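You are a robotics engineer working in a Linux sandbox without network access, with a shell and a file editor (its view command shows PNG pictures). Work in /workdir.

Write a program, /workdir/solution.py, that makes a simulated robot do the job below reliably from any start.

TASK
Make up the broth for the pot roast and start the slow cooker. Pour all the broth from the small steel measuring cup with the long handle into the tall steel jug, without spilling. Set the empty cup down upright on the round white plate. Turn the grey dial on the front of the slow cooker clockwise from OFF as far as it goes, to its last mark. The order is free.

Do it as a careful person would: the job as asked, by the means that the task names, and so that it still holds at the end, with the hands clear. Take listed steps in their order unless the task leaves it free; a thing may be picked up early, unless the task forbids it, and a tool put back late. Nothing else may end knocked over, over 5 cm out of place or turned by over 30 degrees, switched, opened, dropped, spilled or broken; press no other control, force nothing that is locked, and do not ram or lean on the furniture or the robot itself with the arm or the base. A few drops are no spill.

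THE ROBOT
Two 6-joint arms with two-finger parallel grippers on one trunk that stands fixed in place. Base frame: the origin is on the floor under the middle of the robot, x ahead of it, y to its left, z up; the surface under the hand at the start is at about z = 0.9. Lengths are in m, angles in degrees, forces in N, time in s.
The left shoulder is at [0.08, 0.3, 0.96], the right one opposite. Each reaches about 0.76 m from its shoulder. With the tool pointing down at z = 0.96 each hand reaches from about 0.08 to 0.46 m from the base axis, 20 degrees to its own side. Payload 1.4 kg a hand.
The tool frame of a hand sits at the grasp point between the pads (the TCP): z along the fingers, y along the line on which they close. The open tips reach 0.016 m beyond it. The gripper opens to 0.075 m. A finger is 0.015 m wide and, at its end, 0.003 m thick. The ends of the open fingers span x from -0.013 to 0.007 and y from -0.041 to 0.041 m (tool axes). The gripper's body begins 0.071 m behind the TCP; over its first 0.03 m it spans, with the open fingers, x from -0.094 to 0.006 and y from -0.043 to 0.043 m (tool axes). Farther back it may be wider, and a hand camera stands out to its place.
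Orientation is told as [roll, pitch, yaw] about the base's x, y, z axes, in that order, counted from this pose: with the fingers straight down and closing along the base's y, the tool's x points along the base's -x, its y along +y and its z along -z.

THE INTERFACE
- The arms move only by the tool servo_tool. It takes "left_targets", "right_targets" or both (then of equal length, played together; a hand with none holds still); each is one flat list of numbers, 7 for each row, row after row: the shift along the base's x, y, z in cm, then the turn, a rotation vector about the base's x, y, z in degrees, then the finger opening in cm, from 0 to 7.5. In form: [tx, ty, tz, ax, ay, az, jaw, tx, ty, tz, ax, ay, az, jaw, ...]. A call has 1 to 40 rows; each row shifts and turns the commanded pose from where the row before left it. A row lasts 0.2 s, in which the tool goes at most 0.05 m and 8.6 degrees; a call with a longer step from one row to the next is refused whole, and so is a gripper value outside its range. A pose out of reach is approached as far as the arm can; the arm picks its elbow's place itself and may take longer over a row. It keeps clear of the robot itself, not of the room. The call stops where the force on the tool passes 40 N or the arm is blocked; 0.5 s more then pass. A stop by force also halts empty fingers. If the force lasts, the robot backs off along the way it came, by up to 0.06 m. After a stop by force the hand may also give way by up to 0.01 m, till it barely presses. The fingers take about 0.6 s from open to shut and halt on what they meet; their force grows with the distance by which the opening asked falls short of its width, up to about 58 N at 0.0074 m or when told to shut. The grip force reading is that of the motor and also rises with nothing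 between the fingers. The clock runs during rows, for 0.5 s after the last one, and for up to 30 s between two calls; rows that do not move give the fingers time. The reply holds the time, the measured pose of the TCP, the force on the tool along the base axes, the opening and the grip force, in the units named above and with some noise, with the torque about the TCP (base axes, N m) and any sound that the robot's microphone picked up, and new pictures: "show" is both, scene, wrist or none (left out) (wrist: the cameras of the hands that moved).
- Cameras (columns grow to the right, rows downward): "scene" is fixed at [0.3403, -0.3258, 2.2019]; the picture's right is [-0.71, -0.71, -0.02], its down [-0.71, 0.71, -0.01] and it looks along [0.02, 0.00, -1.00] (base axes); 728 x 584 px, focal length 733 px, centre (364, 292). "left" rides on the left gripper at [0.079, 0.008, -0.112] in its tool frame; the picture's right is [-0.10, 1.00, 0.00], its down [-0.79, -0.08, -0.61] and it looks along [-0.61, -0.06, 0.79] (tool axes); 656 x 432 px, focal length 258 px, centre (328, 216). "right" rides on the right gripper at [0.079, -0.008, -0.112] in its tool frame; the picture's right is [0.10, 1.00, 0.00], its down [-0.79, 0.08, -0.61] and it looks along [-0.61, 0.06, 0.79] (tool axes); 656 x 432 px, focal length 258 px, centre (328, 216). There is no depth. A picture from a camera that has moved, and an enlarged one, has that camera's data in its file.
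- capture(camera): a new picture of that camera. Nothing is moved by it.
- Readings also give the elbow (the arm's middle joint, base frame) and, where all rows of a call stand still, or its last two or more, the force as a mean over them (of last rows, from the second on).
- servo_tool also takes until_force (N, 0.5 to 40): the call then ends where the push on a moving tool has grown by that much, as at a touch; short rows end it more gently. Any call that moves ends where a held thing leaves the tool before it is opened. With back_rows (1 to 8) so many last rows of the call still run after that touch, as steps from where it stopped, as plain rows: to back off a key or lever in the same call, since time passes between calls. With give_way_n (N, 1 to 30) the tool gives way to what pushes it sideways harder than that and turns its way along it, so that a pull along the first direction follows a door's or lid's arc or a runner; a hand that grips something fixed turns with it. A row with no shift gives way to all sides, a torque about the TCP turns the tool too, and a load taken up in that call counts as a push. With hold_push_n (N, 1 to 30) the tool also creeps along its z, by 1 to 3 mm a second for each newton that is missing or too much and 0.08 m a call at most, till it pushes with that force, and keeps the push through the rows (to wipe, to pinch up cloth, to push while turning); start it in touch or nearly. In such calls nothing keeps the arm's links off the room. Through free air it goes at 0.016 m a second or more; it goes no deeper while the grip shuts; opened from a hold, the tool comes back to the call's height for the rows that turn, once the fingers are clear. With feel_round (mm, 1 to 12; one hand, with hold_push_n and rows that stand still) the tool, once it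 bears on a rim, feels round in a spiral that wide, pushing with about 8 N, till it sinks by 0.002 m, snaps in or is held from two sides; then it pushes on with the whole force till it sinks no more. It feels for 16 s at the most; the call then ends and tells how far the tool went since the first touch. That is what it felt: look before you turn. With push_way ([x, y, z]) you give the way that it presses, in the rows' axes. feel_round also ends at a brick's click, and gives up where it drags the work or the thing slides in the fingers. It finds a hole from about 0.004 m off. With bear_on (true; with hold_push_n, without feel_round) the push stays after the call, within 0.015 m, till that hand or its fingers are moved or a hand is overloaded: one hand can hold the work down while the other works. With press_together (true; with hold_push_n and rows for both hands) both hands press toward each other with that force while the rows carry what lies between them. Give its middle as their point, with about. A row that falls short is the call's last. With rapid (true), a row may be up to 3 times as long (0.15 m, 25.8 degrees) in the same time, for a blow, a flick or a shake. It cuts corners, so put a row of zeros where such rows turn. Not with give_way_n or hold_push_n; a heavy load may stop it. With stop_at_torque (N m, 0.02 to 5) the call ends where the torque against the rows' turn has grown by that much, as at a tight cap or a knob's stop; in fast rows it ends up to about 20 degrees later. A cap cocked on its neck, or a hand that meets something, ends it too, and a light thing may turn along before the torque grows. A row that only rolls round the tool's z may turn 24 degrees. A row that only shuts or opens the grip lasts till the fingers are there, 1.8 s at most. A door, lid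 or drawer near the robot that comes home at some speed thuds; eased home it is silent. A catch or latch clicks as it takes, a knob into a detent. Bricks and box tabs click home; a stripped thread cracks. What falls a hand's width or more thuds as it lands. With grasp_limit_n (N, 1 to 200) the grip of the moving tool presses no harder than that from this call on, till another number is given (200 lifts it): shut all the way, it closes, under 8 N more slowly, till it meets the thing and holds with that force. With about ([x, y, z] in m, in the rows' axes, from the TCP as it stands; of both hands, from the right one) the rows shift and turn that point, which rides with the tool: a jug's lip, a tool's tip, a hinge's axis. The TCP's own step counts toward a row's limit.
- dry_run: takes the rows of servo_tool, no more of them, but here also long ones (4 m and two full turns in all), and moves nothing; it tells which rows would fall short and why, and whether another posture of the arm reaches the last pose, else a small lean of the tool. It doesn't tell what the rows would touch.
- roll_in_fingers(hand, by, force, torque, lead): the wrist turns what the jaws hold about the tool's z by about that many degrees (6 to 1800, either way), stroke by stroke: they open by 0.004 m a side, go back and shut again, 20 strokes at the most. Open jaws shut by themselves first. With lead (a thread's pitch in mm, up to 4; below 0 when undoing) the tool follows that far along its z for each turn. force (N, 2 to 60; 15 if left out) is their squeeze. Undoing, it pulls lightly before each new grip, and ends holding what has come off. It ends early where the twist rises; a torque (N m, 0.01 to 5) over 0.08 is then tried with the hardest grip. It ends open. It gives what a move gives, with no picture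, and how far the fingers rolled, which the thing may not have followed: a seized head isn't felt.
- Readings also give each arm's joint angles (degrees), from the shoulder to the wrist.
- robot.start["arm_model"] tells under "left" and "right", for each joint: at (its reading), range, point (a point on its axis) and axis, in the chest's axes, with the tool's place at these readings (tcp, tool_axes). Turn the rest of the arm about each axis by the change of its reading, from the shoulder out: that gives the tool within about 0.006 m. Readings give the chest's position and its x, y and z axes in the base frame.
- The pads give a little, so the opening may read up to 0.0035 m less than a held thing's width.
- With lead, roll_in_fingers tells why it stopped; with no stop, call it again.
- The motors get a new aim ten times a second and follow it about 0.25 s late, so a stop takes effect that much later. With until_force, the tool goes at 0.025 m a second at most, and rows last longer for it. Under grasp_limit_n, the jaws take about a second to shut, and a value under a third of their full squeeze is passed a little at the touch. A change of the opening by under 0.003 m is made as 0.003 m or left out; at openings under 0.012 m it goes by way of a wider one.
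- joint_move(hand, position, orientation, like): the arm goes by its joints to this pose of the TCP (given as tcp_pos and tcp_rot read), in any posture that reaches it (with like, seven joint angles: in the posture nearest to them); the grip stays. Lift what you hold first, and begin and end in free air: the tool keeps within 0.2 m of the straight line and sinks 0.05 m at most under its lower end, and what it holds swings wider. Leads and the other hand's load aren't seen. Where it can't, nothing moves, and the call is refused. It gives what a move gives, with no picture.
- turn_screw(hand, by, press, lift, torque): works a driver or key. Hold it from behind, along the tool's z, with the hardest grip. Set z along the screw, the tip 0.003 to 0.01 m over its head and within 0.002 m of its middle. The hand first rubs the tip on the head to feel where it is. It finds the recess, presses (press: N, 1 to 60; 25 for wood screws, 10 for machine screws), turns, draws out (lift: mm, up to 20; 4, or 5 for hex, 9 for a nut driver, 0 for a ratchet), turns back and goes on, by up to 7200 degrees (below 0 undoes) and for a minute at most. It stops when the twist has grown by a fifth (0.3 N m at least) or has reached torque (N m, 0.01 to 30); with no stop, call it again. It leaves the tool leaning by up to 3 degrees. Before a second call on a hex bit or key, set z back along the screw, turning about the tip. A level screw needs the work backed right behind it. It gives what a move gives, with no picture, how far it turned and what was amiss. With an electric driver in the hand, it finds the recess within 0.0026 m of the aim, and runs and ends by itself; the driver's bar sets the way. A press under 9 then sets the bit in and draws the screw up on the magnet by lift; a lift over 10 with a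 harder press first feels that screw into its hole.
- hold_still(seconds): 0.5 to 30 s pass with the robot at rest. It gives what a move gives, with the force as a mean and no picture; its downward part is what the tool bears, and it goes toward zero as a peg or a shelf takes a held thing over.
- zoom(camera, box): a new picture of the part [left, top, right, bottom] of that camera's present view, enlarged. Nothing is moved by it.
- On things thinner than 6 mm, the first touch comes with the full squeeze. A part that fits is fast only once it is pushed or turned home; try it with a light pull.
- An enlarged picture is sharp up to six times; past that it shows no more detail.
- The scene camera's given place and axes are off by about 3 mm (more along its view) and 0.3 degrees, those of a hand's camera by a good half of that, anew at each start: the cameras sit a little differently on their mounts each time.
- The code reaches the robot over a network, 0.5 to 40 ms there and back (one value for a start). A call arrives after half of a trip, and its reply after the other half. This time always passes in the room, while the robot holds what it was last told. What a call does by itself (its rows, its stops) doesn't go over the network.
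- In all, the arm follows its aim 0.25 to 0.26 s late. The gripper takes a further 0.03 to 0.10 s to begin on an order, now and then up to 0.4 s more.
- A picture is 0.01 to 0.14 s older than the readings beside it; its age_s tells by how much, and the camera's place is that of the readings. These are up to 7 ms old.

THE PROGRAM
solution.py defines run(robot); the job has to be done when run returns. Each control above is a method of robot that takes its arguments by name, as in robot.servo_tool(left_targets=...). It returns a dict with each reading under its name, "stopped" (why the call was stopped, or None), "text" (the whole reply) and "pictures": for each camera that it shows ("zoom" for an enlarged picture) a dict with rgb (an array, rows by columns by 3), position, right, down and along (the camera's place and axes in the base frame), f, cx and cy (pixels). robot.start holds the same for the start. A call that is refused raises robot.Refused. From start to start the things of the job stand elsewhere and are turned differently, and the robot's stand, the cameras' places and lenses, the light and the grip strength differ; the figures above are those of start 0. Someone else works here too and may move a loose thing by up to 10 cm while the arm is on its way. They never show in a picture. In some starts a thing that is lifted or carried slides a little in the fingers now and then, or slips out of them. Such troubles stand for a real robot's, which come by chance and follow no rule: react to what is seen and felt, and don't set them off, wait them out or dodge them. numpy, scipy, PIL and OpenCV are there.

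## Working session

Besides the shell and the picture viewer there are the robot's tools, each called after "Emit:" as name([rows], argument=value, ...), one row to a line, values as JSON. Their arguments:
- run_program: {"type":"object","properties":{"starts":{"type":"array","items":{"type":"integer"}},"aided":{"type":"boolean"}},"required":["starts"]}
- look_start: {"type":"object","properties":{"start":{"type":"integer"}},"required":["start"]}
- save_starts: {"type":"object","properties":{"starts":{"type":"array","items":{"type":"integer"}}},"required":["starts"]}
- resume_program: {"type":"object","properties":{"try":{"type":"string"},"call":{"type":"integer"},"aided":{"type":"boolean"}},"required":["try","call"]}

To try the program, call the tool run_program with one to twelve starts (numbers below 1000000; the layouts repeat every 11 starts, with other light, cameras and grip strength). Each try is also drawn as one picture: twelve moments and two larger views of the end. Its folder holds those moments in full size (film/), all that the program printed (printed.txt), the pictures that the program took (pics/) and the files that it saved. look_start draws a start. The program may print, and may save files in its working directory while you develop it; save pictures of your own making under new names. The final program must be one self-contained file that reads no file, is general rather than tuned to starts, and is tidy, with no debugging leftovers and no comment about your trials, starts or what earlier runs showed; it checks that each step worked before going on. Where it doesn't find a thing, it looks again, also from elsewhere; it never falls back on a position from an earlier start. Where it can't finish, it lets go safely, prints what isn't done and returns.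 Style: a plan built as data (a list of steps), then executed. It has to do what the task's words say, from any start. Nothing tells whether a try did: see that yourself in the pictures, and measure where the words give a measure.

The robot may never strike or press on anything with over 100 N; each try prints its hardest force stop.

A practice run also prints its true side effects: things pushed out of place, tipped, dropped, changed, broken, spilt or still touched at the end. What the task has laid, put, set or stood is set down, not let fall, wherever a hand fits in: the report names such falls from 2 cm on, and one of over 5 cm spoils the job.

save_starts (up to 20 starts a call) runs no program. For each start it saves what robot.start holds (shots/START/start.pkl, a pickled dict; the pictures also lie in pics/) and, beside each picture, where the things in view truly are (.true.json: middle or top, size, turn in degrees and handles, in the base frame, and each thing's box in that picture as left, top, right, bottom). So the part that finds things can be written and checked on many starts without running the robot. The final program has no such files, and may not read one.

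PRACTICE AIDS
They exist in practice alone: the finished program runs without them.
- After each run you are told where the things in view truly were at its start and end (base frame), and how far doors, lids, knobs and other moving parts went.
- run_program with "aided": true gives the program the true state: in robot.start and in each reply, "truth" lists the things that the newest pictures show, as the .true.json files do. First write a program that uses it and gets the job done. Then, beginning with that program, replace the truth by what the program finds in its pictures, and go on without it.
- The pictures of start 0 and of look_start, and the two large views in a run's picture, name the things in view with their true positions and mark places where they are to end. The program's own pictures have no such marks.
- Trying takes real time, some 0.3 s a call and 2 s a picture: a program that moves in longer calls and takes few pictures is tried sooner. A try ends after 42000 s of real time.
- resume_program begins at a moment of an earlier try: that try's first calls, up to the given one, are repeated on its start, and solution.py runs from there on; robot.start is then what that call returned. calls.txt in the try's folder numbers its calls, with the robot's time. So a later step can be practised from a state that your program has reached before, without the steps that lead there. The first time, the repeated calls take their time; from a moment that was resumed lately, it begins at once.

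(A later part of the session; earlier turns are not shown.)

```bash
cd /workdir && cat src/d_planning.py
```

```text
# ---------------------------------------------------------------------------- choosing how to do things
# The planners try many ways at once and keep the one with the least risk.

CUP_JAW, JUG_JAW, DIAL_JAW = 0.036, 0.045, 0.036
HOVER, JUG_RELIEF = 0.06, 0.018
DIAL_OVERTURN, DIAL_SQUEEZE, FULL_TILT = 12.0, 35, 112.0
# The fingers lie flat on and under the handle, with the cup on the side of the hand's camera.
CUP_GRIPS = [Pose(np.array([0.102, 0, -0.001]), tool_axes(90.0, 180.0 - sense * skew, 90.0 * sense))
             for sense in (-1, 1) for skew in range(-20, 121, 10)]


@dataclass(frozen=True)
class Option:
    """A way to do something: with which arm, the tool's pose on the thing, and the thing's poses."""
    risk: float
    cost: float
    side: str
    grip: Pose
    path: Pose


def best_of(risks, bother, side, grip, paths):
    costs = risks + np.ravel(bother)
    best = costs.argmin()
    return Option(risks[best], costs[best], side, grip, paths[best])


def safe(options):
    """The options that are not too risky, the best first."""
    return sorted((option for option in options if option.risk < TOO_RISKY), key=lambda option: option.cost)


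def safest(options, what):
    if not safe(options):
        raise Trouble(f'there is no safe way to {what}')
    return safe(options)[0]


def grid(*axes):
    """Every combination of the values, as columns that broadcast against a path."""
    return [values.reshape(-1, 1).astype(float) for values in np.meshgrid(*axes, indexing='ij')]


def facing(side, point):
    return float(bearing(point - SWIVEL[side]))


def raised(pose, by):
    return pose.shifted(np.asarray(by)[..., None] * Z)


def backed(tool, by=HOVER):
    return tool.shifted(-by * tool.R[..., 2])


def withdrawn(tool):
    """A little up and back from where the tool is at work."""
    return raised(backed(tool, 0.04), 0.035)


def plan_route(scene, side, start, goal, jaw, load=NO_LOAD):
    """Poses along a way that goes up, across above everything, and down again."""
    def corner(pose, height, inward):
        back = unit(flat(pose.p - SWIVEL[side]))
        return pose.shifted(max(0.0, height - pose.p[2]) * Z - inward * back)

    routes = []
    for height, first, last in itertools.product((1.1, 1.14, 1.19), (0, 0.05, 0.1, 0.16), (0, 0.05, 0.1, 0.16)):
        corners = [start, corner(start, height, first), corner(goal, height, last), goal]
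        way = [pose for a, b in zip(corners, corners[1:]) if np.abs(difference(a, b)).max() > 1e-6
               for pose in between(a, b, SWIVEL[side])] or [goal]
        risks = arm_risk(scene, side, stack(way), jaw, load)
        routes.append((risks.max() + risks.mean() + 0.2 * (first + last + height), risks.max(), way))
    _, risk, way = min(routes, key=lambda route: route[0])
    if risk > max(TOO_RISKY, 1.5 * float(arm_risk(scene, side, start, jaw, load))):
        raise Trouble(f'the {side} arm has no free way')
    return way


def plan_park(scene, view, side, rank, grip=None):
    """A pose of rest that hides little from the scene camera; a higher rank gives another one.

    With a grip on the cup, the hand stays level.
    """
    swings = np.array([60.0, 90.0, 30.0, 115.0, 5.0] if grip is None else [60.0, 40.0, 20.0, 0.0, -20.0])
    azimuths = SIDES[side] * swings
    if grip is None:
        tools, load = Pose(SWIVEL[side] + 0.22 * heading(azimuths) + 0.16 * Z, tool_axes(42.0, azimuths)), NO_LOAD
    else:
        axes = (held_toward(grip, SWIVEL[side], azimuths) @ grip).R
        tools, load = Pose(SWIVEL[side] + 0.42 * heading(azimuths) + 0.15 * Z, axes), cup_in_hand(grip)
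    body = np.concatenate([hand_balls(WIDE_OPEN), load])[:, :3]
    body = view.project(np.concatenate([tools.carry(body), posture(side, tools)[2]], -2))
    cost = 0.001 * np.abs(swings - 60) + arm_risk(without(scene, 'cup'), side, tools, WIDE_OPEN, load)
    for pose in scene.values():
        apart = np.linalg.norm(body - view.project(pose.p), axis=-1).min(-1) / view.scale(pose.p)
        cost = cost + np.maximum(0.22 - apart, 0) * 5
    return tools[np.argsort(cost)[rank]]


def plan_look(scene, side, points, tool, jaw):
    """A pose near the tool's from which the hand's camera looks well down on these points."""
    dip, height, back, over = grid((0, 10, 20, 30), np.arange(0.075, 0.16, 0.02), np.arange(0, 0.16, 0.025), (0, 0.5, 1, 1.5))
    middle, forward = points.mean(0), unit(flat(tool.R[:, 2]))
    tools = Pose(middle + (1 - over) * flat(tool.p - middle) + height * Z - back * forward,
                 turn(np.cross(Z, forward), dip[:, 0]) @ tool.R)
    cameras = tools @ HAND_CAMERA
    seen = cameras.inverse().carry(points)
    off_picture = (np.degrees(np.abs(np.arctan2(seen[..., :2], seen[..., 2:]))) - (30, 42)).max((1, 2))
    too_flat = 29 - np.degrees(np.arcsin(unit(cameras.p - middle)[:, 2]))
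    poor = 0.05 * np.maximum(off_picture, 0) + 0.01 * np.maximum(too_flat, 0) ** 2
    bother = 3 * np.linalg.norm(tools.p - tool.p, axis=-1) + 0.005 * dip[:, 0]
    return tools[np.argmin(3 * arm_risk(scene, side, tools, jaw) + poor + bother)]


def on_dial(cooker, angles):
    return cooker @ Pose(np.zeros(3), turn(X, angles))


def plan_dial(scene):
    """The fingers take the dial's rib with the hand tilted toward the pointer, which keeps the camera
    off the counter."""
    angles = np.r_[DIAL_OFF, np.linspace(DIAL_OFF, DIAL_LAST + DIAL_OVERTURN, 12), DIAL_LAST]
    away = np.r_[HOVER, np.zeros(12), HOVER]
    dials = on_dial(scene['cooker'], angles) @ Pose(-away[:, None] * X)
    options = []
    for side, tilt in itertools.product(SIDES, (17, 18.5, 20, 23, 26)):
        axes = tool_axes(90.0 - tilt, 0.0)
        grip = Pose(-0.012 * X - axes @ (-0.003, 0, TIP), axes)
        risk = arm_risk(without(scene, 'dial'), side, dials @ grip, DIAL_JAW).max()
        options.append(Option(risk, risk + 0.01 * abs(tilt - 20), side, grip, dials))
    return safest(options, 'reach the dial')


def jug_way(scene, goal):
    """The jug's poses on its way to a goal, if need be round the dial, and their risk."""
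    jug, outward = scene['jug'], -scene['cooker'].R[:, 0]
    shares = np.linspace(0, 1, 9)
    ways = []
    for away in (0.0, 0.02, 0.04):
        places = jug.p + shares[:, None] * (goal.p - jug.p) + away * (shares % 1 > 0)[:, None] * outward
        way = upright(places, jug.yaw + shares * wrap(goal.yaw - jug.yaw))
        ways.append((body_risk(without(scene, 'jug'), JUG_BALLS, raised(way, 0.04)).max() + 2 * away, way))
    return min(ways, key=lambda item: item[0])


def jug_moves(scene, goal):
    """The jug is pinched by its rim and drawn to a goal. Gives each arm's option.

    It is too heavy to be lifted at arm's length, and pushed by its rim it would tip. So the fingers
    take it on the side to which it goes and bear a part of its weight.
    """
    jug, rest = scene['jug'], without(scene, 'jug')
    crowding, way = jug_way(scene, goal)
    ends = way[[0, -1]]
    options = []
    for side in SIDES:
        swing, lean, flank = grid(np.arange(-40, 41, 10), (35, 42, 48, 54, 60), (-90, 90))
        azimuth = facing(side, (jug.p + goal.p) / 2) + swing - jug.yaw
        grips = Pose(JUG_R * heading(azimuth + flank) + 0.003 * heading(azimuth) - 0.012 * Z, tool_axes(lean, azimuth))
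        tools = ends @ grips
        taking = np.max([arm_risk({**rest, 'jug': ends}, side, tool, JUG_JAW)
                         for tool in (tools, backed(tools, 0.03), withdrawn(tools))], (0, 2))
        drawing = arm_risk(rest, side, way @ grips, 0.005).max(-1)
        askew = np.abs(wrap(jug.yaw + azimuth + flank - bearing(goal.p - jug.p)))
        bother = 0.002 * (np.abs(swing) + np.abs(lean - 45)) + (askew / 70) ** 2
        best = best_of(np.maximum(taking, drawing) + crowding, bother, side, None, grips)
        options.append(replace(best, grip=best.path[0], path=way))
    return options


def hindrance(dial, jug):
    """The risk that the jug adds to a way of turning the dial."""
    tools = dial.path @ dial.grip
    return (arm_risk({'jug': jug}, dial.side, tools, DIAL_JAW) - arm_risk({}, dial.side, tools, DIAL_JAW)).max()


def moves_to(scene, view, goals):
    """The moves of the jug to any of these goals. Near, bare places that the scene camera sees cost least."""
    options = []
    for goal in goals:
        hidden = not view.sees(goal.carry(ring(JUG_R))).all()
        bother = 2 * apart(goal, scene['jug']) + hidden + 0.4 * clutter(view, goal.p)
        options += [replace(move, cost=move.cost + bother) for move in jug_moves(scene, goal)]
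    return options


def plan_room(scene, view):
    """A move of the jug that frees the way to the dial, or None if it is not in the way."""
    dial, jug = plan_dial(without(scene, 'jug')), scene['jug']
    if hindrance(dial, jug) < danger(0.02):
        return None
    places = scene['cooker'].carry(np.array([(-out, left, jug.p[2] - DIAL_Z) for out in (0.13, 0.165, 0.2)
                                             for left in np.arange(-0.33, 0.34, 0.03)]))
    goals = [Pose(place, jug.R) for place in places if hindrance(dial, Pose(place, jug.R)) < danger(0.035)]
    return safest(moves_to(scene, view, goals), 'move the jug aside')


def plan_return(scene, home):
    """A move of the jug back to its place, or just short of it if that is cramped."""
    outward = -scene['cooker'].R[:, 0]
    return safest([replace(move, cost=move.cost + 25 * short) for short in (0.0, 0.012, 0.025)
                   for move in jug_moves(scene, home.shifted(short * outward))], 'put the jug back')


def dipped(tool):
    """A level tool pointed a little downward, which lifts the hand's body off the counter."""
    return tool @ Pose(np.zeros(3), turn(X, 6.0 * tool.R[..., 2, 1]))


def cup_approach(tool):
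    """The tool's poses on its way to a cup's handle: above, before and at it."""
    tool = dipped(tool)
    before = tool.shifted(-0.055 * unit(flat(tool.R[..., 2])))
    return [raised(before, HOVER), before, tool]


def grasp_risk(scene, side, grip, cups):
    """The risk of coming to the handle of cups that stand at these poses, or of leaving it."""
    return np.max([arm_risk({**scene, 'cup': cups}, side, tool, CUP_JAW) for tool in cup_approach(cups @ grip)], 0)


def held_toward(grip, place, azimuth):
    """The poses of a level cup for a tool that points toward an azimuth."""
    return upright(place, azimuth - bearing(grip.R[:, 2]))


def pouring(jug, grip, azimuth, tilt):
    """The cup's poses while the wrist rolls to tip it over.

    Some broth runs down the wall and drips off the bottom edge, so lip and bottom edge are both
    kept over the jug's mouth.
    """
    spout = unit(flat(grip.R[:, 0]))
    level = held_toward(grip, jug.p, azimuth)
    ahead = 0.5 * CUP_H * np.sin(np.radians(tilt)) - 0.011
    above = 0.02 + CUP_H * np.maximum(np.cos(np.radians(tilt)), 0)
    lip = Pose(ahead[:, None] * spout + above[:, None] * Z, turn(np.cross(Z, spout), tilt))
    return level @ lip @ Pose(-CUP_R * spout)


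def plan_pour(scene, side, grip):
    swing, = grid(np.arange(-70, 71, 10))
    cups = pouring(scene['jug'], grip, facing(side, scene['jug'].p) + swing, np.linspace(0, FULL_TILT, 29))
    risks = arm_risk(without(scene, 'cup'), side, cups[:, ::4] @ grip, 0.003)
    risks = risks + body_risk(without(scene, 'cup', 'jug'), CUP_BALLS, cups[:, ::4])
    return best_of(risks.max(-1), 0.001 * np.abs(swing), side, grip, cups)


def plan_serve(scene, side, grip):
    """The cup stands in the plate's middle, or a little toward the hand if that keeps it off the rim."""
    swing, aside = (column[:, 0] for column in grid(np.arange(-70, 71, 10), (0, 0.012)))
    middle = scene['plate'].p + (PLATE_FLOOR + CUP_H - PLATE_H) * Z
    toward_hand = unit(flat(grip.carry(np.array([[0, 0, -0.08]]))[0]))
    cups = held_toward(grip, middle, facing(side, middle) + swing) @ Pose(aside[:, None] * toward_hand)
    risks = grasp_risk(scene, side, grip, cups) + body_risk(without(scene, 'cup'), CUP_BALLS, raised(cups, 0.05))
    return best_of(risks, 0.001 * np.abs(swing) + 10 * aside, side, grip, cups)


def finger_pusher(axes):
    """The tool's pose from the middle of the shut fingers where they cross the handle's level."""
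    ends = np.array([(x, y, TIP) for x in (0.007, -0.013) for y in (-0.003, 0.003)])
    runs = np.array([(x, y, -1.0) for x in (0.0, -0.53) for y in (-0.22, 0.22)])
    ends, runs = (Pose(np.zeros(3), axes).carry(points) for points in (ends, runs))
    level = ends[..., 2].min(-1, keepdims=True) + 0.016
    corners = ends + runs * (np.maximum(level - ends[..., 2], 0) / np.maximum(runs[..., 2], 0.2))[..., None]
    return Pose(-flat(corners.mean(-2)) - level * Z, axes)


def plan_strokes(scene, target):
    """Pushes with the shut fingertips that swing the cup's handle toward a yaw. Their path is the tool's."""
    cup, rest = scene['cup'], without(scene, 'cup')
    options = []
    for side, sense in itertools.product(SIDES, (-1, 1)):
        left = sense * (target - cup.yaw) % 360
        swept = body_risk(rest, HANDLE_BALLS, upright(cup.p, cup.yaw + sense * np.linspace(0, left, 20))).max()
        if swept > TOO_RISKY or np.linalg.norm(cup.p - SWIVEL[side]) > 0.85:
            continue
        full = left / np.ceil(left / 100)
        swing, lean, roll, out, lead, stroke = grid((-24, -12, 0, 12, 24), (30, 42, 52, 58, 63, 68), np.arange(-90, 91, 30),
                                                    (0.085, 0.1), (20, 25, 32), sorted({min(full, 40), full}))
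        angles = cup.yaw + sense * (np.linspace(0, 1, 5) * (stroke - 14 + lead) - lead)
        axes = tool_axes(lean, facing(side, cup.p + 0.1 * heading(cup.yaw)) + swing, roll)
        tools = Pose(cup.p + out[..., None] * heading(angles)) @ finger_pusher(axes)
        ahead = {**rest, 'cup': upright(cup.p, angles + sense * np.where(np.arange(5), 40, lead))}
        risks = swept + np.maximum(arm_risk(ahead, side, tools, 0.0).max(-1),
                                   arm_risk(scene, side, withdrawn(tools[:, [0, -1]]), 0.0).max(-1))
        bother = 0.001 * (np.abs(swing) + lean + 2 * max(left - 180, 0)) + 4 * (0.1 - out) + 0.2 * (stroke < full)
        options.append(best_of(risks, bother, side, None, tools))
    return options


def fetch_options(scene, full):
    """Grips on the cup as it stands and, where that is easier, strokes that first swing its handle round.

    After pouring, a cup that its grip can't get to the plate is set down and taken anew.
    """
    cup = scene['cup']
    swings = np.arange(0.0, 360.0, 10.0)
    cups = upright(cup.p, cup.yaw + swings)
    crowding = body_risk(without(scene, 'cup'), HANDLE_BALLS, cups)
    direct, swung = [], []
    for side, grip in itertools.product(SIDES, CUP_GRIPS):
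        risks = grasp_risk(scene, side, grip, cups)
        if risks.min() < TOO_RISKY:
            serve = plan_serve(scene, side, grip)
            use = plan_pour(scene, side, grip) if full else serve
            onward = use.cost + full * min(serve.cost, 1.3)
            direct.append(Option(max(risks[0], use.risk), risks[0] + onward, side, grip, cup))
            risks = ndimage.maximum_filter1d(risks, 3, mode='wrap') + crowding
            swung.append(best_of(risks[1:], onward + 0.5 + 0.001 * np.abs(wrap(swings[1:])), side, grip, cups[1:]))
    aim = min(swung, key=lambda option: option.cost, default=None)
    if aim is None or aim.cost > min(option.cost for option in direct):
        return direct
    return direct + [replace(stroke, cost=stroke.cost + aim.cost) for stroke in plan_strokes(scene, aim.path.yaw)]


def plan_access(scene, view):
    """A move of the jug that frees the way to the cup's handle, or None if that would not help."""
    def effort(things):
        return min([option.cost for option in safe(fetch_options(things, True))] + [5.0])

    choices = [(effort(scene), None)]
    if choices[0][0] > 1.1:
        for left in (-0.16, -0.09, 0.09, 0.16):
            goal = scene['jug'].shifted(left * scene['cooker'].R[:, 1])
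            choices += [(effort({**scene, 'jug': goal}) + 0.7 * move.cost, move)
                        for move in safe(moves_to(scene, view, [goal]))[:1]]
    return min(choices, key=lambda choice: choice[0])[1]


def plan_rest(scene, side, grip, full):
    """A place on the counter for the held cup from which an arm can take it on."""
    rest = without(scene, 'cup')
    out, left, swing = (column[:, 0] for column in grid((0.17, 0.22), np.arange(-0.3, 0.61, 0.05), (-50, -25, 0, 25, 50)))
    places = scene['cooker'].carry(np.column_stack([-out, left, 0 * out + COUNTER + CUP_H - DIAL_Z]))
    cups = held_toward(grip, places, bearing(places - SWIVEL[side]) + swing)
    onward = [grasp_risk(rest, other, its_grip, cups) + (plan_pour if full else plan_serve)(scene, other, its_grip).cost
              for other, its_grip in itertools.product(SIDES, CUP_GRIPS[2::5])]
    crowding = body_risk(rest, CUP_BALLS, raised(cups, 0.04))
    crowding = crowding + danger(np.linalg.norm(flat(places - scene['plate'].p), axis=-1) - PLATE_R - CUP_R - 0.01)
    risks = grasp_risk(rest, side, grip, cups) + crowding
    return safest([best_of(risks, 0.4 * np.minimum(np.min(onward, 0), 3), side, grip, cups)], 'set the cup down')
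```

```bash
cd /workdir && cat src/a_geometry.py src/b_vision.py
```

```text
"""Pour the broth into the jug, set the cup on the plate and turn the slow cooker to its last mark.

Things are found by matching their outlines in the pictures. Every move is checked against the
arm's reach and against the things on the counter before it is made. The job itself is the list
PLAN at the end of the file. Lengths are in metres and angles in degrees, in the base frame.
"""
import itertools
from dataclasses import dataclass, replace

import cv2
import numpy as np
from scipy import ndimage, optimize
from scipy.spatial.transform import Rotation

# ---------------------------------------------------------------------------- sizes

COUNTER = 0.9
CUP_R, CUP_H, HANDLE_END = 0.0385, 0.051, 0.125
JUG_R, JUG_H = 0.0525, 0.127
PLATE_R, PLATE_H, PLATE_FLOOR = 0.099, 0.02, 0.006
DIAL_Z, DIAL_R, DISC_TOP, RIB_TOP = 0.972, 0.021, 0.008, 0.024
DIAL_OFF, DIAL_LAST = -60.0, 60.0
CROCK_AT, CROCK_AXES, CROCK_TOP = (0.15, -0.042), (0.144, 0.173), 1.1

X, Y, Z = np.eye(3)
FINGERS_DOWN = np.diag([-1.0, 1.0, -1.0])


class Trouble(Exception):
    """A step did not work out."""


# ---------------------------------------------------------------------------- geometry

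def unit(v):
    return v / np.linalg.norm(v, axis=-1, keepdims=True)


def turn(axis, angle):
    """Rotation matrix (or a stack of them) about a unit axis."""
    a = np.radians(angle)[..., None, None]
    cross = np.cross(np.eye(3), axis)
    return np.eye(3) + np.sin(a) * cross + (1 - np.cos(a)) * (cross @ cross)


def rotvec(R):
    return Rotation.from_matrix(R).as_rotvec(degrees=True)


def from_rotvec(v):
    return Rotation.from_rotvec(v, degrees=True).as_matrix()


def heading(angle):
    a = np.radians(angle)
    return np.stack([np.cos(a), np.sin(a), 0 * a], -1)


def bearing(v):
    return np.degrees(np.arctan2(v[..., 1], v[..., 0]))


def wrap(angle):
    return (angle + 180.0) % 360.0 - 180.0


def flat(v):
    return v * np.array([1.0, 1.0, 0.0])


def tool_axes(lean, azimuth, roll=0.0):
    """The tool leaning from straight down toward an azimuth, then rolled about its own z."""
    return turn(Z, azimuth) @ turn(-Y, lean) @ FINGERS_DOWN @ turn(Z, roll)


class Pose:
    """A place and its axes, or a stack of them."""

    def __init__(self, p, R=np.eye(3)):
        shape = np.broadcast_shapes(np.shape(p)[:-1], np.shape(R)[:-2])
        self.p, self.R = np.broadcast_to(p, (*shape, 3)), np.broadcast_to(R, (*shape, 3, 3))

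    def __matmul__(self, other):
        return Pose(self.p + np.einsum('...ij,...j->...i', self.R, other.p), self.R @ other.R)

    def __getitem__(self, index):
        return Pose(self.p[index], self.R[index])

    def inverse(self):
        back = np.swapaxes(self.R, -1, -2)
        return Pose(-np.einsum('...ij,...j->...i', back, self.p), back)

    def shifted(self, by):
        return Pose(self.p + by, self.R)

    def moved(self, by):
        """The pose after a shift and a turn."""
        return Pose(self.p + by[:3], from_rotvec(by[3:]) @ self.R)

    def carry(self, points):
        return self.p[..., None, :] + points @ np.swapaxes(self.R, -1, -2)

    @property
    def yaw(self):
        return float(bearing(self.R[:, 0]))


def upright(p, yaw=0.0):
    return Pose(p, turn(Z, yaw))


def stack(poses):
    return Pose(np.array([pose.p for pose in poses]), np.array([pose.R for pose in poses]))


def difference(a, b):
    """The shift and the turn from pose a to pose b."""
    return np.r_[b.p - a.p, rotvec(b.R @ a.R.T)]


def apart(a, b):
    return np.linalg.norm(flat(a.p - b.p))


def between(a, b, pivot, step=0.035, sweep=7.5):
    """Poses along the way from a to b that swings round an upright axis, without a itself."""
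    first, last = (float(bearing(pose.p - pivot)) for pose in (a, b))
    near, far = upright(pivot, first).inverse() @ a, upright(pivot, last).inverse() @ b
    swing, spin = wrap(last - first), rotvec(far.R @ near.R.T)
    length = np.hypot(np.linalg.norm(far.p - near.p), np.radians(swing) * (near.p[0] + far.p[0]) / 2)
    count = int(np.ceil(max(1, length / step, np.linalg.norm(spin + swing * Z) / sweep)))
    return [upright(pivot, first + t * swing) @ Pose(near.p + t * (far.p - near.p), from_rotvec(t * spin) @ near.R)
            for t in np.arange(1, count + 1) / count]

# ---------------------------------------------------------------------------- outlines
# An outline is an array of short segments, N x 2 x 3, in a thing's own frame. The cup's and the
# jug's frames lie in the middle of the rim with x along the handle. The cooker's frame lies at
# the foot of the dial with x pointing into the cooker.

def line(*corners, step=0.004):
    corners = np.array(corners, float)
    parts = [np.linspace(a, b, max(2, int(np.linalg.norm(b - a) / step) + 1))
             for a, b in zip(corners, corners[1:])]
    return np.concatenate([np.stack([part[:-1], part[1:]], 1) for part in parts])


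def oval(a, b, centre=(0, 0, 0), count=60):
    points = heading(np.linspace(0, 360, count + 1)) * [a, b, 0] + centre
    return np.stack([points[:-1], points[1:]], 1)


CUP_RIM = oval(CUP_R, CUP_R)
CUP_HANDLE = line((0.045, 0.0083, -0.002), (0.085, 0.0087, -0.001), (0.116, 0.01, 0), (0.123, 0.006, 0),
                  (HANDLE_END, 0, 0),
                  (0.123, -0.006, 0), (0.116, -0.01, 0), (0.085, -0.0087, -0.001), (0.045, -0.0083, -0.002))
CUP_OUTLINE = np.concatenate([CUP_RIM, CUP_HANDLE])
JUG_RIM = oval(JUG_R, JUG_R)
JUG_HANDLE = line((0.058, 0, -0.014), (0.083, 0, -0.014), (0.091, 0, -0.024), step=0.002)
PLATE_RIM = oval(PLATE_R, PLATE_R)
CROCK_RIM = np.concatenate([oval(CROCK_AXES[0] - inset, CROCK_AXES[1] - inset,
                                 (*CROCK_AT, CROCK_TOP - DIAL_Z), 120) for inset in (0, 0.016)])
PANEL_TOP = line((0, 0.035, 0.051), (0, -0.12, 0.051), step=0.002)


def on_panel(radius, left, up, out, count):
    return oval(radius, radius, count=count)[..., ::-1] + [-out, left, up]


PANEL = np.concatenate([
    on_panel(DIAL_R, 0, 0, 0.002, 40), on_panel(DIAL_R - 0.001, 0, 0, DISC_TOP, 30),
    on_panel(0.0062, -0.064, -0.009, 0.001, 16), on_panel(0.0062, -0.103, -0.009, 0.001, 16),
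    line((0, -0.0475, 0.008), (0, -0.0475, 0.029), (0, -0.118, 0.029), (0, -0.118, 0.008), (0, -0.0475, 0.008),
         step=0.006),
    line((0.002, -0.12, 0.0515), (0.002, 0.035, 0.0515), step=0.008),
    line((0.002, 0.0395, 0.046), (0.002, 0.0395, -0.035), step=0.008)])
POINTER = np.array([(-RIB_TOP, 0, up) for up in np.linspace(0.006, 0.016, 6)])
RIB = np.concatenate([line((-out, side, -0.017), (-out, side, 0.017))
                      for side in (-0.0058, 0.0058) for out in (DISC_TOP, RIB_TOP - 0.002)])


# ---------------------------------------------------------------------------- pictures

def pick(layer, uv):
    """A layer's values at pixel places; zero outside the picture."""
    where = (uv.reshape(-1, 2) - 0.5).astype(np.float32)
    count = len(where)
    where = np.pad(where, ((0, -count % 128), (0, 0))).reshape(-1, 128, 2)
    values = cv2.remap(layer, where, None, cv2.INTER_LINEAR)
    return values.reshape(-1, *layer.shape[2:])[:count].reshape(*uv.shape[:-1], *layer.shape[2:])


def edge_field(rgb, blur):
    """The way in which edges run at each pixel, as a doubled angle, weighted by their strength."""
    image = cv2.GaussianBlur(np.sqrt(rgb.astype(np.float32) / 255), (0, 0), max(0.8, 0.5 * blur))
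    gx, gy = (cv2.Sobel(image, cv2.CV_32F, *order) * (max(0.8, 0.5 * blur) / 8) for order in ((1, 0), (0, 1)))
    xx, yy, xy = ((a * b).mean(-1) for a, b in ((gx, gx), (gy, gy), (gx, gy)))
    power = xx + yy
    field = np.dstack([yy - xx, -2 * xy]) / (np.sqrt(power * (power + 0.03 ** 2)) + 1e-9)[..., None]
    return cv2.GaussianBlur(field, (0, 0), 0.7 * blur)


class View:
    """A picture with its camera, whose given place may be corrected."""

    def __init__(self, picture, correction=upright(np.zeros(3))):
        self.rgb = np.ascontiguousarray(picture['rgb'])
        self.eye = correction.carry(np.array([picture['position']], float))[0]
        self.axes = np.array([picture[key] for key in ('right', 'down', 'along')], float) @ correction.R.T
        self.f = picture['f']
        self.centre = np.array([picture['cx'], picture['cy']], float)
        self.size = np.array(self.rgb.shape[1::-1])
        self.fields = {}

    def project(self, points):
        local = (points - self.eye) @ self.axes.T
        return self.centre + self.f * local[..., :2] / np.maximum(local[..., 2:], 1e-3)

    def scale(self, point):
        """Pixels to the metre at a point."""
        return self.f / max(1e-3, (point - self.eye) @ self.axes[2])

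    def sees(self, points, border=2):
        uv = self.project(points)
        return ((uv > border) & (uv < self.size - border)).all(-1)

    def colours(self, points):
        return pick(self.rgb, self.project(points)).astype(float)

    def support(self, segments, blur):
        """How well the picture's edges follow each segment, from -1 to 1."""
        if blur not in self.fields:
            self.fields[blur] = edge_field(self.rgb, blur)
        ends = self.project(segments)
        run = ends[..., 1, :] - ends[..., 0, :]
        field = pick(self.fields[blur], ends.mean(-2))
        u, v = run[..., 0], run[..., 1]
        return (field[..., 0] * (u * u - v * v) + field[..., 1] * 2 * u * v) / (u * u + v * v + 1e-9)

    def match(self, outline, pose, blur=1.5):
        """The mean support for an outline at a pose, or at each of a stack of poses."""
        points = pose.carry(outline.reshape(-1, 3))
        return self.support(points.reshape(*points.shape[:-2], -1, 2, 3), blur).mean(-1)

    def box(self, point, reach):
        """The part of the picture that shows all within reach of a point."""
        half = np.minimum(reach * self.scale(point) * self.size / self.size.min(), self.size / 2)
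        middle = np.clip(self.project(point), half, self.size - half)
        return [int(round(value)) for value in (*(middle - half), *(middle + half))]


class TopView:
    """A picture redrawn as a map of the level plane at height z."""
    STEP = 0.002

    def __init__(self, view, z, low=(0.05, -1.1), high=(1.1, 0.8)):
        xs, ys = (np.arange(a, b, self.STEP) for a, b in zip(low, high))
        self.points = np.stack(np.broadcast_arrays(xs[None, :], ys[:, None], z), -1)
        uv = (view.project(self.points) - 0.5).astype(np.float32)
        self.rgb = cv2.remap(view.rgb, uv, None, cv2.INTER_LINEAR, borderMode=cv2.BORDER_REPLICATE)
        self.seen = view.sees(self.points)

    def peaks(self, score, count, apart=0.03):
        score = np.where(self.seen, score, -np.inf)
        tops = np.argwhere(self.seen & (score == ndimage.maximum_filter(score, int(apart / self.STEP))))
        tops = tops[np.argsort(-score[tuple(tops.T)])[:count]]
        return list(self.points[tuple(tops.T)])

    def rings(self, radius, count):
        """The likeliest middles of circles of this radius."""
        field = edge_field(self.rgb, 1.2) * self.seen[..., None]
        r = radius / self.STEP
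        v, u = np.mgrid[-int(r) - 3:int(r) + 4, -int(r) - 3:int(r) + 4]
        band, angle = np.exp(-(np.hypot(u, v) - r) ** 2), 2 * np.arctan2(v, u)
        score = sum(cv2.filter2D(field[..., k], -1, (-band * wave(angle)).astype(np.float32))
                    for k, wave in enumerate((np.cos, np.sin)))
        return self.peaks(score, count)


def is_broth(rgb):
    r, g, b = np.moveaxis(rgb + 1.0, -1, 0)
    return (r > 25) & (r > 1.25 * g) & (r > 1.5 * b) & (g > 0.3 * r) & (g > 1.05 * b)


def ring(radius, count=60):
    return oval(radius, radius, count=count)[:, 0]


def disc(radius):
    return np.concatenate([ring(share * radius, 16) for share in np.linspace(0.3, 0.85, 4)])


def climb(score, size, count):
    """The point near zero where a score of `count` numbers is highest."""
    simplex = np.vstack([np.zeros(count), size * np.eye(count)])
    return optimize.minimize(lambda x: -score(x), np.zeros(count), method='Nelder-Mead',
                             options=dict(initial_simplex=simplex, xatol=0.02 * size, fatol=1e-4,
                                          maxfev=120 * count)).x


def settle(view, outline, pose, slack=0.004):
    """Slide and turn a pose on its level plane till the outline fits best."""
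    def moved(x):
        return Pose(pose.p + [x[0], x[1], 0], turn(Z, 600 * x[2]) @ pose.R)

    for blur in (max(2.0, round(0.7 * slack * view.scale(pose.p))), 1.5):
        pose = moved(climb(lambda x: view.match(outline, moved(x), blur), 1.5 * blur / view.scale(pose.p), 3))
    return pose


# ---------------------------------------------------------------------------- finding things
# Each finder gives a pose and a figure of merit, or None.

YAWS = np.arange(-180.0, 180.0, 2.0)


def likeliest(found, least):
    found = max(found, key=lambda item: item[1], default=None)
    return found if found and found[1] >= least else None


def broth_share(view, pose, points):
    return is_broth(view.colours(pose.carry(points))).mean()


def find_cup(view, **area):
    found = []
    for place in TopView(view, COUNTER + CUP_H, **area).rings(CUP_R, 8):
        place = settle(view, CUP_RIM, upright(place)).p
        along = view.match(CUP_HANDLE, upright(place, YAWS), max(1.5, round(0.002 * view.scale(place))))
        cup = settle(view, CUP_OUTLINE, upright(place, YAWS[along.argmax()]))
        fit = min(view.match(CUP_RIM, cup), view.match(CUP_HANDLE, cup)) + 0.2 * broth_share(view, cup, disc(CUP_R))
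        found.append((cup, fit * (1 - broth_share(view, cup, ring(1.2 * CUP_R)))))
    return likeliest(found, 0.34)


def find_rim(view, near):
    """The rim of a cup that is held close to a known place."""
    top = TopView(view, near[2], near[:2] - 0.075, near[:2] + 0.075)
    rims = [settle(view, CUP_RIM, upright(place)) for place in top.rings(CUP_R, 3)]
    return likeliest([(rim, view.match(CUP_RIM, rim)) for rim in rims if np.linalg.norm(rim.p - near) < 0.03], 0.3)


def find_jug(view, **area):
    found = []
    for place in TopView(view, COUNTER + JUG_H, **area).rings(JUG_R, 8):
        jug = settle(view, JUG_RIM, upright(place))
        within, beyond = (broth_share(view, jug, points) for points in (disc(JUG_R), ring(1.25 * JUG_R)))
        found.append((jug, view.match(JUG_RIM, jug) * min(1.0, 3 * within) * (1 - beyond)))
    found = likeliest(found, 0.3)
    if found:
        place = found[0].p
        jugs = upright(place, YAWS)
        bar = [np.max([view.colours(jugs.carry(JUG_HANDLE[:, 0] + (side + dy) * Y)).mean(-1)
                       for dy in np.linspace(-0.003, 0.003, 7)], 0) for side in (0, -0.012, 0.012)]
        gleam = np.clip(np.log((bar[0] + 10) / (np.maximum(bar[1], bar[2]) + 10)), -0.5, 0.5).mean(-1)
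        edges = view.match(JUG_HANDLE, jugs, max(1.5, round(0.003 * view.scale(place))))
        return upright(place, YAWS[ndimage.gaussian_filter1d(gleam + edges, 1, mode='wrap').argmax()]), found[1]


def find_plate(view, **area):
    found = []
    for place in TopView(view, COUNTER + PLATE_H, **area).rings(PLATE_R, 5):
        plate = settle(view, PLATE_RIM, upright(place))
        inside, outside = (np.median(view.colours(plate.carry(ring(r))).min(-1))
                           for r in (0.85 * PLATE_R, 1.12 * PLATE_R))
        found.append((plate, view.match(PLATE_RIM, plate) * (inside - outside) / (inside + 1)))
    return likeliest(found, 0.25)


def find_cooker(view, **area):
    """The dial shows as a small pale spot on a dark ground, with the crock's rim behind it."""
    top = TopView(view, DIAL_Z + 0.005, **area)
    pale = np.sqrt(top.rgb.min(-1).astype(np.float32) / 255)
    spot = cv2.GaussianBlur(pale, (0, 0), 4) - cv2.GaussianBlur(pale, (0, 0), 14)
    outline = np.concatenate([CROCK_RIM, PANEL_TOP])
    stew = oval(CROCK_AXES[0] - 0.035, CROCK_AXES[1] - 0.035, (*CROCK_AT, 1.06 - DIAL_Z))[:, 0]
    found = []
    for place in top.peaks(spot, 25):
        inner, ground = (view.colours(place + ring(r)).min(-1) for r in (0.007, 0.032))
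        contrast = 1 - np.percentile(ground, 75) / (np.percentile(inner, 25) + 1)
        if contrast > 0.25:
            cookers = Pose(place - 0.005 * Z + 0.011 * heading(YAWS), turn(Z, YAWS))
            segments = cookers.carry(outline.reshape(-1, 3)).reshape(len(YAWS), -1, 2, 3)
            rim = view.support(segments, 2.5).sum(-1) / (view.sees(segments[:, :, 0]).sum(-1) + 40)
            points = cookers.carry(stew)
            broth = (is_broth(view.colours(points)).sum(-1) + 1) / (view.sees(points).sum(-1) + 2)
            merit = rim * np.sqrt(broth) * contrast
            found.append((cookers[merit.argmax()], merit.max()))
    return likeliest(found, 0.15)


def sight(view, outline, thing, tcp, spread=0.036):
    """Where a thing seems to lie for a hand whose readings are off, and how well its outline fits."""
    along = unit(thing.p - view.eye)
    right = unit(np.cross(view.axes[1], along))
    frame = np.array([right, np.cross(along, right), 2.5 * along])
    pixel = 1 / view.scale(thing.p)

    def moved(start, x):
        return Pose(start.p + x[:3] @ frame, from_rotvec(1200 * x[3:]) @ start.R)

    def merit(pose, blur):
        slip = pose.p + pose.R @ thing.R.T @ (tcp - thing.p) - tcp
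        odd = slip @ slip / 0.015 ** 2 + (3 - np.trace(pose.R @ thing.R.T)) / np.radians(5) ** 2
        return view.match(outline, pose, blur) - 0.008 * odd

    coarse = max(2.0, round(0.0018 / pixel))
    sideways = np.arange(-spread, spread + 1e-4, 0.003)
    steps = np.stack(np.meshgrid(sideways, sideways, np.arange(-0.012, 0.0121, 0.004), indexing='ij'), -1)
    scores = view.match(outline, Pose(thing.p + steps @ frame, thing.R), coarse)
    tops = np.argwhere(scores == ndimage.maximum_filter(scores, 3))
    found = []
    for index in tops[np.argsort(-scores[tuple(tops.T)])[:3]]:
        pose = thing.shifted(steps[tuple(index)] @ frame)
        for blur in (coarse, max(1.5, round(0.4 * coarse))):
            pose = moved(pose, climb(lambda x: merit(moved(pose, x), blur), 1.5 * blur * pixel, 6))
        found.append((pose, merit(pose, blur)))
    return likeliest(found, 0.3)


def dial_angle(view, cooker):
    """The pointer's angle, clockwise from straight up."""
    angles = np.arange(-90.0, 91.0, 1.0)
    dials = cooker @ Pose(np.zeros(3), turn(X, angles))
    red = 0
    for side in (-0.0008, 0, 0.0008):
        r, g, b = np.moveaxis(view.colours(dials.carry(POINTER + side * Y)) + 10, -1, 0)
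        red = red + np.clip(np.log(r / np.maximum(g, b)), 0, 0.6).mean(-1)
    merit = red + view.match(RIB, dials, max(1.5, round(0.0008 * view.scale(cooker.p))))
    return angles[merit.argmax()], merit.max()


def clutter(view, place):
    """The share of the counter round a place that stands out from the rest of it."""
    rings = np.concatenate([ring(r) for r in np.linspace(0.01, 0.08, 8)])
    points = flat(place) + COUNTER * Z + rings
    colours = np.sqrt(view.colours(points)[view.sees(points)] / 255)
    return float((np.abs(colours - np.median(colours, 0)).max(-1) > 0.15).mean()) if len(colours) else 0.0
```

```bash
cd /workdir && cat src/c_model.py; cat dev/trace.py; cat build.sh
```

```text
# ---------------------------------------------------------------------------- the arms and what is in their way
# Bodies are sets of balls, N x 4: middle and radius.

SIDES = {'left': 1, 'right': -1}
SWIVEL = {side: np.array([0.06, 0.3 * sign, 0.96]) for side, sign in SIDES.items()}
SHOULDER, UPPER_ARM, FOREARM, WRIST, HAND, HAND_OFFSET = 0.02, 0.264, 0.2522, 0.074, 0.1663, 0.044
FOREARM_BEND = 13.8
JOINT_LOW = np.array([-140.0, -88.0, 0.0, -88.0, -88.0, -118.0])
JOINT_HIGH = np.array([140.0, 118.0, 175.0, 88.0, 88.0, 118.0])
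TIP, WIDE_OPEN = 0.016, 0.075
HAND_CAMERA = Pose(np.array([0.079, 0, -0.112]), turn(-Y, 37.7))
RISK_SCALE, TOO_RISKY = 0.008, 1.5


def balls(points, radius):
    return np.column_stack([points, np.full(len(points), radius)])


def can_balls(radius, height):
    return np.concatenate([balls(oval(radius - 0.003, radius - 0.003, (0, 0, -down), 14)[:, 0], 0.004)
                           for down in (0.004, height / 2, height - 0.004)])


NO_LOAD = np.zeros((0, 4))
HANDLE_BALLS = balls(np.linspace(0.06 * X, 0.118 * X, 4), 0.008)
CUP_BALLS = np.concatenate([can_balls(CUP_R, CUP_H), HANDLE_BALLS])
JUG_BALLS = np.concatenate([can_balls(JUG_R, JUG_H), balls([(0.09, 0, -down) for down in (0.025, 0.055, 0.085)], 0.009)])


def cup_in_hand(grip):
    return np.column_stack([grip.inverse().carry(CUP_BALLS[:, :3]), CUP_BALLS[:, 3]])


def hand_balls(jaw):
    parts = []
    for z, back in ((0.013, -0.014), (0.002, -0.02), (-0.01, -0.027), (-0.025, -0.037), (-0.04, -0.051), (-0.06, -0.076)):
        half = 0.0015 + 0.11 * (TIP - z)
        for side in (-1, 1):
            y = side * (jaw / 2 + half)
            parts.append(balls(np.linspace((back + half, y, z), (0.007 - half, y, z), 2 + int(-back / 0.03)), half))
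    width = max(0.043, jaw / 2 + 0.022) - 0.013
    parts.append(balls([(x, y, -0.086) for x in (-0.081, -0.044, -0.006) for y in (-width, 0, width)], 0.016))
    parts.append(balls([(-0.044, 0, z) for z in (-0.125, -0.16, -0.2)], 0.033))
    parts.append(balls([(x, 0, -0.124) for x in (0.01, 0.035, 0.06)], 0.009))
    parts.append(balls([(0.089, 0, -0.124)], 0.018))
    return np.concatenate(parts)


def posture(side, tool):
    """The joint angles for a tool pose, the reach that is left, and points along the arm."""
    x, z = tool.R[..., 0], tool.R[..., 2]
    wrist = tool.p - HAND * z - HAND_OFFSET * x
    out = unit(flat(wrist - SWIVEL[side]))

    def outward(v):
        return (v * out).sum(-1)

    def link(pitch):
        return out * np.sin(pitch)[..., None] + Z * np.cos(pitch)[..., None]

    pitch = np.arctan2(outward(z), z[..., 2]) % (2 * np.pi)
    shoulder, forearm_end = SWIVEL[side] + SHOULDER * out, wrist - WRIST * link(pitch)
    span = forearm_end - shoulder
    length = np.linalg.norm(span, axis=-1)
    bend = np.arccos(np.clip((length ** 2 - UPPER_ARM ** 2 - FOREARM ** 2) / (2 * UPPER_ARM * FOREARM), -1, 1))
    lift = np.arctan2(outward(span), span[..., 2]) - np.arctan2(FOREARM * np.sin(bend),
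                                                                UPPER_ARM + FOREARM * np.cos(bend))
    unrolled = link(pitch + np.pi / 2)
    angles = np.degrees(np.stack([
        np.arctan2(out[..., 1], out[..., 0]), lift, bend, pitch - lift - bend,
        np.arcsin(np.clip((z * np.cross(Z, out)).sum(-1), -1, 1)),
        np.arctan2((x * np.cross(z, unrolled)).sum(-1), (x * unrolled).sum(-1))], -1))
    elbow = shoulder + UPPER_ARM * link(lift)
    limbs = np.stack([forearm_end + share * (elbow - forearm_end) for share in (0, 0.25, 0.5, 0.75, 1)], -2)
    return angles + FOREARM_BEND * np.array([0, 0, 1, -1, 0, 0]), UPPER_ARM + FOREARM - length, limbs


def joint_effects(side, tool, point):
    """How a point on the tool shifts and turns for a degree at each joint."""
    x, z = tool.R[:, 0], tool.R[:, 2]
    wrist, limbs = tool.p - HAND * z - HAND_OFFSET * x, posture(side, tool)[2]
    across = unit(np.cross(Z, wrist - SWIVEL[side]))
    axes = np.array([Z, across, across, across, unit(np.cross(across, z)), z])
    pivots = np.array([SWIVEL[side], SWIVEL[side], limbs[-1], limbs[0], wrist, wrist])
    return np.hstack([np.radians(np.cross(axes, point - pivots)), axes]).T


def to_box(points, low, high):
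    beyond = np.maximum(np.array(low) - points, points - np.array(high))
    return np.linalg.norm(np.maximum(beyond, 0), axis=-1) + np.minimum(beyond.max(-1), 0)


def to_round(points, inner, outer):
    """The distance to an upright ring wall with its top at the origin."""
    radius, up = np.hypot(points[..., 0], points[..., 1]), points[..., 2]
    out = np.maximum(inner - radius, radius - outer)
    return np.hypot(np.maximum(out, 0), np.maximum(up, 0)) + np.minimum(np.maximum(out, up), 0)


def to_back(points):
    """The cooker, and beside it the back of the counter with its dishes and the board."""
    return np.minimum(to_box(points, (0, -2, -1), (2, 2, CROCK_TOP + 0.01 - DIAL_Z)),
                      to_box(points, (-0.07, 0.2, -1), (2, 2, COUNTER + 0.02 - DIAL_Z)))


SHAPES = {
    'cooker': to_back,
    'dial': lambda p: to_box(p, (-RIB_TOP, -DIAL_R, -DIAL_R), (0, DIAL_R, DIAL_R)),
    'jug': lambda p: np.minimum(to_round(p, JUG_R - 0.002, JUG_R),
                                to_box(p, (JUG_R, -0.007, -0.1), (0.098, 0.007, -0.008))),
    'cup': lambda p: np.minimum(to_round(p, -1, CUP_R), to_box(p, (0, -0.01, -0.003), (HANDLE_END, 0.01, 0))),
    'plate': lambda p: to_round(p, 0.6 * PLATE_R, PLATE_R),
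}


def without(scene, *names):
    """A scene is a dict of poses by name."""
    return {name: pose for name, pose in scene.items() if name not in names}


def danger(margin):
    return np.exp(-np.maximum(margin, -0.05) / RISK_SCALE)


def exposure(scene, middles, radii):
    """How near balls come to the counter and the things on it: 1 at a touch, less with room."""
    total = danger((middles[..., 2] - COUNTER - radii).min(-1))
    for name, pose in scene.items():
        total = total + danger((SHAPES[name](pose.inverse().carry(middles)) - radii).min(-1))
    return total


def body_risk(scene, body, pose):
    return exposure(scene, pose.carry(body[:, :3]), body[:, 3])


def arm_risk(scene, side, tool, jaw, load=NO_LOAD):
    """The same for an arm with its load, together with how near it comes to the ends of its reach."""
    angles, slack, limbs = posture(side, tool)
    spare = np.minimum(angles - JOINT_LOW, JOINT_HIGH - angles).min(-1)
    body = np.concatenate([hand_balls(jaw), load])
    middles = np.concatenate([tool.carry(body[:, :3]), limbs], -2)
    radii = np.concatenate([body[:, 3], np.full(limbs.shape[-2], 0.045)])
    return danger(slack - 0.003) + danger(0.002 * (spare - 2)) + exposure(scene, middles, radii)


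# ======================= development trace (not part of the final program)
import pickle, functools
np.set_printoptions(suppress=True, precision=3, linewidth=200)
_T = {'n': 0, 'truth': {}, 'time': 0, 'cook': None}
_LOG = open('trace.txt', 'w')
def log(*a):
    print(f"{_T['time']:6.1f}", *a, file=_LOG, flush=True)
class Spy:
    def __init__(s, r): s.r = r; s.start = r.start; s.Refused = r.Refused; s.calls = 0
    def __getattr__(s, name):
        def call(**kw):
            rep = getattr(s.r, name)(**kw); s.calls += 1
            _T['time'] = rep.get('time', _T['time'])
            for t in rep.get('truth') or []: _T['truth'][t['name']] = t
            if name in ('capture', 'zoom'):
                pic = rep['pictures']['zoom' if name == 'zoom' else kw['camera']]; _T['n'] += 1
                c = _T['cook']; f = f"p{_T['n']:02d}_{kw['camera'][0]}{'z' if name == 'zoom' else ''}"
                a = c.arms.get(kw['camera']); K = a and a.pose @ a.reading.inverse()
                pickle.dump(dict(pic=pic, fix=K and (np.array(K.p), np.array(K.R)), truth=rep.get('truth'), scene={k: (np.array(v.p), np.array(v.R)) for k, v in c.scene.items()},
                                 tcp={k: (np.array(a.pose.p), np.array(a.pose.R)) for k, a in c.arms.items()},
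                                 load=c.load and (c.load.name, c.load.arm.side, np.array(c.load.grip.p), np.array(c.load.grip.R))), open(f + '.pkl', 'wb'))
                cv2.imwrite(f + '.jpg', pic['rgb'][..., ::-1])
                tr = {t['name']: t for t in rep.get('truth') or []}
                log('   pic', f, '#', s.calls, *[f"{n.split()[-1]} {tr[n].get('now') if 'dial' in n else (tr[n]['centre'], tr[n].get('yaw'), tr[n].get('tilt'))}" for n in ('measuring cup', 'steel jug', 'heat dial') if n in tr])
            else:
                odd = [l for l in rep['text'].split('\n') if not l.startswith(('time:', 'left_', 'right_', 'chest', 'left joints allow', 'right joints allow'))]
                side = 'left' if 'left_targets' in kw else 'right'
                a = _T['cook'].arms[side]; a.read(rep); m = difference(a.goal, a.pose)
                log('   ', side[0], '#', s.calls, len(kw.get(side + '_targets', [])) // 7, a.pose.p, 'err', (m[:3] * 1000).round(), m[3:].round(1), 'gap', a.gap, rep[side + '_grasp_force'], 'F', rep[side + '_ft_force'], rep[side + '_ft_torque'], rep['stopped'] or '', *odd)
            return rep
        return call
def _wrap(owner, name, show=None):
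    f = owner[name] if isinstance(owner, dict) else getattr(owner, name)
    @functools.wraps(f)
    def g(*a, **k):
        if show is None: log(name, *[x for x in a if isinstance(x, (str, int, float))])
        try: r = f(*a, **k)
        except Trouble as e: log('  TROUBLE', name, e); raise
        if show: log('  ', name, show(r, *a))
        return r
    if isinstance(owner, dict): owner[name] = g
    else: setattr(owner, name, g)
def _found(r, *a): return r and f"{r[0].p} yaw {r[0].yaw:.0f} merit {r[1]:.2f}"
def _opt(r, *a): return f"{r.side} risk {r.risk:.2f} cost {r.cost:.2f}" + (f" lean {np.degrees(np.arccos(-r.grip.R[2, 2])):.0f} at {r.grip.p}" if r.grip is not None else '')
for _n in FINDERS: _wrap(FINDERS, _n, _found)
_wrap(globals(), 'find_rim', _found)
_wrap(globals(), 'sight', lambda r, v, o, T, tcp: r and f"merit {r[1]:.2f} shift {(r[0].p - T.p) * 1000} turn {rotvec(r[0].R @ T.R.T).round(1)}")
_wrap(globals(), 'dial_angle', lambda r, *a: np.round(r, 2))
_wrap(globals(), 'safest', lambda r, o, what: what + ': ' + _opt(r))
_wrap(Cook, 'line_up', lambda r, *a: r)
for _n in ('lift_cup', 'move_jug', 'put_down', 'let_go', 'swing_handle', 'rest_cup', 'recover', 'park', 'locate', 'travel', 'confirm'): _wrap(Cook, _n)
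_wrap(Arm, 'learn', lambda r, s, *a: f'{s.bias[:6].round(1)} {(s.bias[6:] * 1000).round()}')
_attempt = attempt
def attempt(cook, step):
    log('STEP', step.goal); return _attempt(cook, step)
_init = Cook.__init__
def _init2(self, robot):
    _init(self, robot); _T['cook'] = self
Cook.__init__ = _init2
_run = run
def run(robot):
    _run(Spy(robot))
#!/bin/sh
cd /workdir
for f in src/*.py; do cat $f; [ $f = src/f_job.py ] || echo; done > final.py
cat final.py "$@" > solution.py
python3 -c "import ast;ast.parse(open('/workdir/solution.py').read())"
```

```bash
cd /workdir && sed -n '/ 76.4/,/113.1/p' runs/028_start14/trace.txt | cut -c1-260 | head -50; ls runs/028_start14/film; cat runs/028_start14/calls.txt | sed -n 55,70p | cut -c1-200
```

```text
  76.4     r # 51 2 [0.649 0.015 0.979] err [-0.  0. -6.] [-0.1  0.5 -0. ] gap 0.0017 54.2 F [-0.3, 0.2, -4.4] [-0.14, 0.05, -0.04] 
  76.4    safest pour: right risk 0.00 cost 0.00 lean 90 at [ 0.102  0.    -0.001]
  76.4 travel
  85.2     r # 52 40 [ 0.529 -0.397  1.153] err [37. 31. 56.] [-0.7 -1.2  6.2] gap 0.0018 54.0 F [4.4, -1.2, -1.4] [-0.16, 0.13, 0.02] 
  87.1     r # 53 7 [ 0.493 -0.427  1.119] err [ 1.  2. 22.] [-1.3 -1.7  0.6] gap 0.0018 54.1 F [0.3, 0.7, 1.5] [-0.06, 0.2, -0.04] 
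  87.8     r # 54 1 [ 0.493 -0.427  1.119] err [ 1.  2. 22.] [-1.3 -1.7  0.6] gap 0.0018 53.8 F [0.9, 1.4, -0.1] [-0.1, 0.17, -0.04] 
  89.2     r # 55 4 [ 0.49  -0.427  1.097] err [-1.  1.  0.] [-0.3 -0.1  0.2] gap 0.0018 54.1 F [1.1, 0.9, 2.8] [-0.07, 0.27, -0.04] 
  89.2    pic p20_sz # 56 cup ([0.531, -0.383, 1.07], -142.0, 2) jug ([0.578, -0.3, 0.964], -113.0, 0) dial -60.0
  89.2    find_rim [ 0.569 -0.35   1.098] yaw 2 merit 0.71
  89.2    line_up [-0.001  0.014  0.   ]
  90.5     r # 57 3 [ 0.49  -0.442  1.09 ] err [-3.  1. -7.] [ 0.3  0.7 -0.4] gap 0.0018 53.7 F [-5.1, 4.8, -2.2] [-0.09, 0.23, -0.08] 
  91.5     r # 58 2 [ 0.493 -0.443  1.101] err [ 1. -0.  4.] [-0.5 -0.5 -0. ] gap 0.0018 54.6 F [-3.3, 2.7, -2.5] [-0.19, 0.08, 0.0] 
  92.2     r # 59 1 [ 0.492 -0.442  1.1  ] err [-0.  0.  3.] [-0.4 -0.3  0.3] gap 0.0018 53.7 F [-1.2, 1.5, -1.0] [-0.14, 0.1, -0.03] 
  92.9     r # 60 1 [ 0.493 -0.443  1.1  ] err [ 0. -0.  3.] [ 0.1 -0.4 -0. ] gap 0.0018 54.2 F [-1.5, 1.6, 0.1] [-0.17, 0.12, 0.0] 
 100.7     r # 61 36 [ 0.497 -0.27   1.158] err [-1. -2.  7.] [0.5 2.1 2.3] gap 0.0014 54.1 F [-0.5, -1.1, 0.8] [0.06, 0.07, 0.0] 
 104.6     r # 62 17 [ 0.494 -0.443  1.107] err [ 1. -1. 10.] [-0.3 -1.5 -0.1] gap 0.0006 53.7 F [0.1, 1.1, 1.8] [-0.04, 0.11, -0.02] 
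 104.6 recover
 104.6 let_go
 106.1     r # 63 3 [ 0.493 -0.443  1.107] err [ 1. -1. 10.] [ 0.  -1.4 -0.1] gap 0.0356 0.2 F [1.9, 0.0, 1.2] [-0.02, 0.08, -0.07] 
 108.9     r # 64 11 [ 0.435 -0.444  1.121] err [ 2. -2.  3.] [-0.5 -0.8 -0.1] gap 0.0356 0.0 F [3.4, -1.5, -1.1] [-0.04, -0.05, -0.09]  heard: thud, thud
 109.8     r # 65 2 [ 0.435 -0.442  1.15 ] err [ 1. -1. -3.] [-0.  -0.3 -0.1] gap 0.0356 0.1 F [-0.6, 0.4, -2.6] [-0.15, -0.07, -0.03] 
 109.8 park
 109.8 travel
 113.1     r # 66 13 [ 0.171 -0.493  1.119] err [ 1. -2. -1.] [-1.8  0.9  2.4] gap 0.0356 0.0 F [0.1, -1.1, 1.1] [0.02, -0.08, 0.0] 
00_0s.png
01_32s.png
02_76s.png
03_106s.png
04_123s.png
05_155s.png
06_198s.png
07_235s.png
08_272s.png
09_297s.png
10_385s.png
11_430s.png
55 89.2 s servo_tool
56 89.2 s zoom
57 90.5 s servo_tool
58 91.5 s servo_tool
59 92.2 s servo_tool
60 92.9 s servo_tool
61 100.7 s servo_tool
62 104.6 s servo_tool
63 106.1 s servo_tool
64 108.9 s servo_tool
65 109.8 s servo_tool
66 113.1 s servo_tool
67 113.1 s zoom
68 113.3 s zoom
69 113.8 s capture
70 116.0 s servo_tool
```

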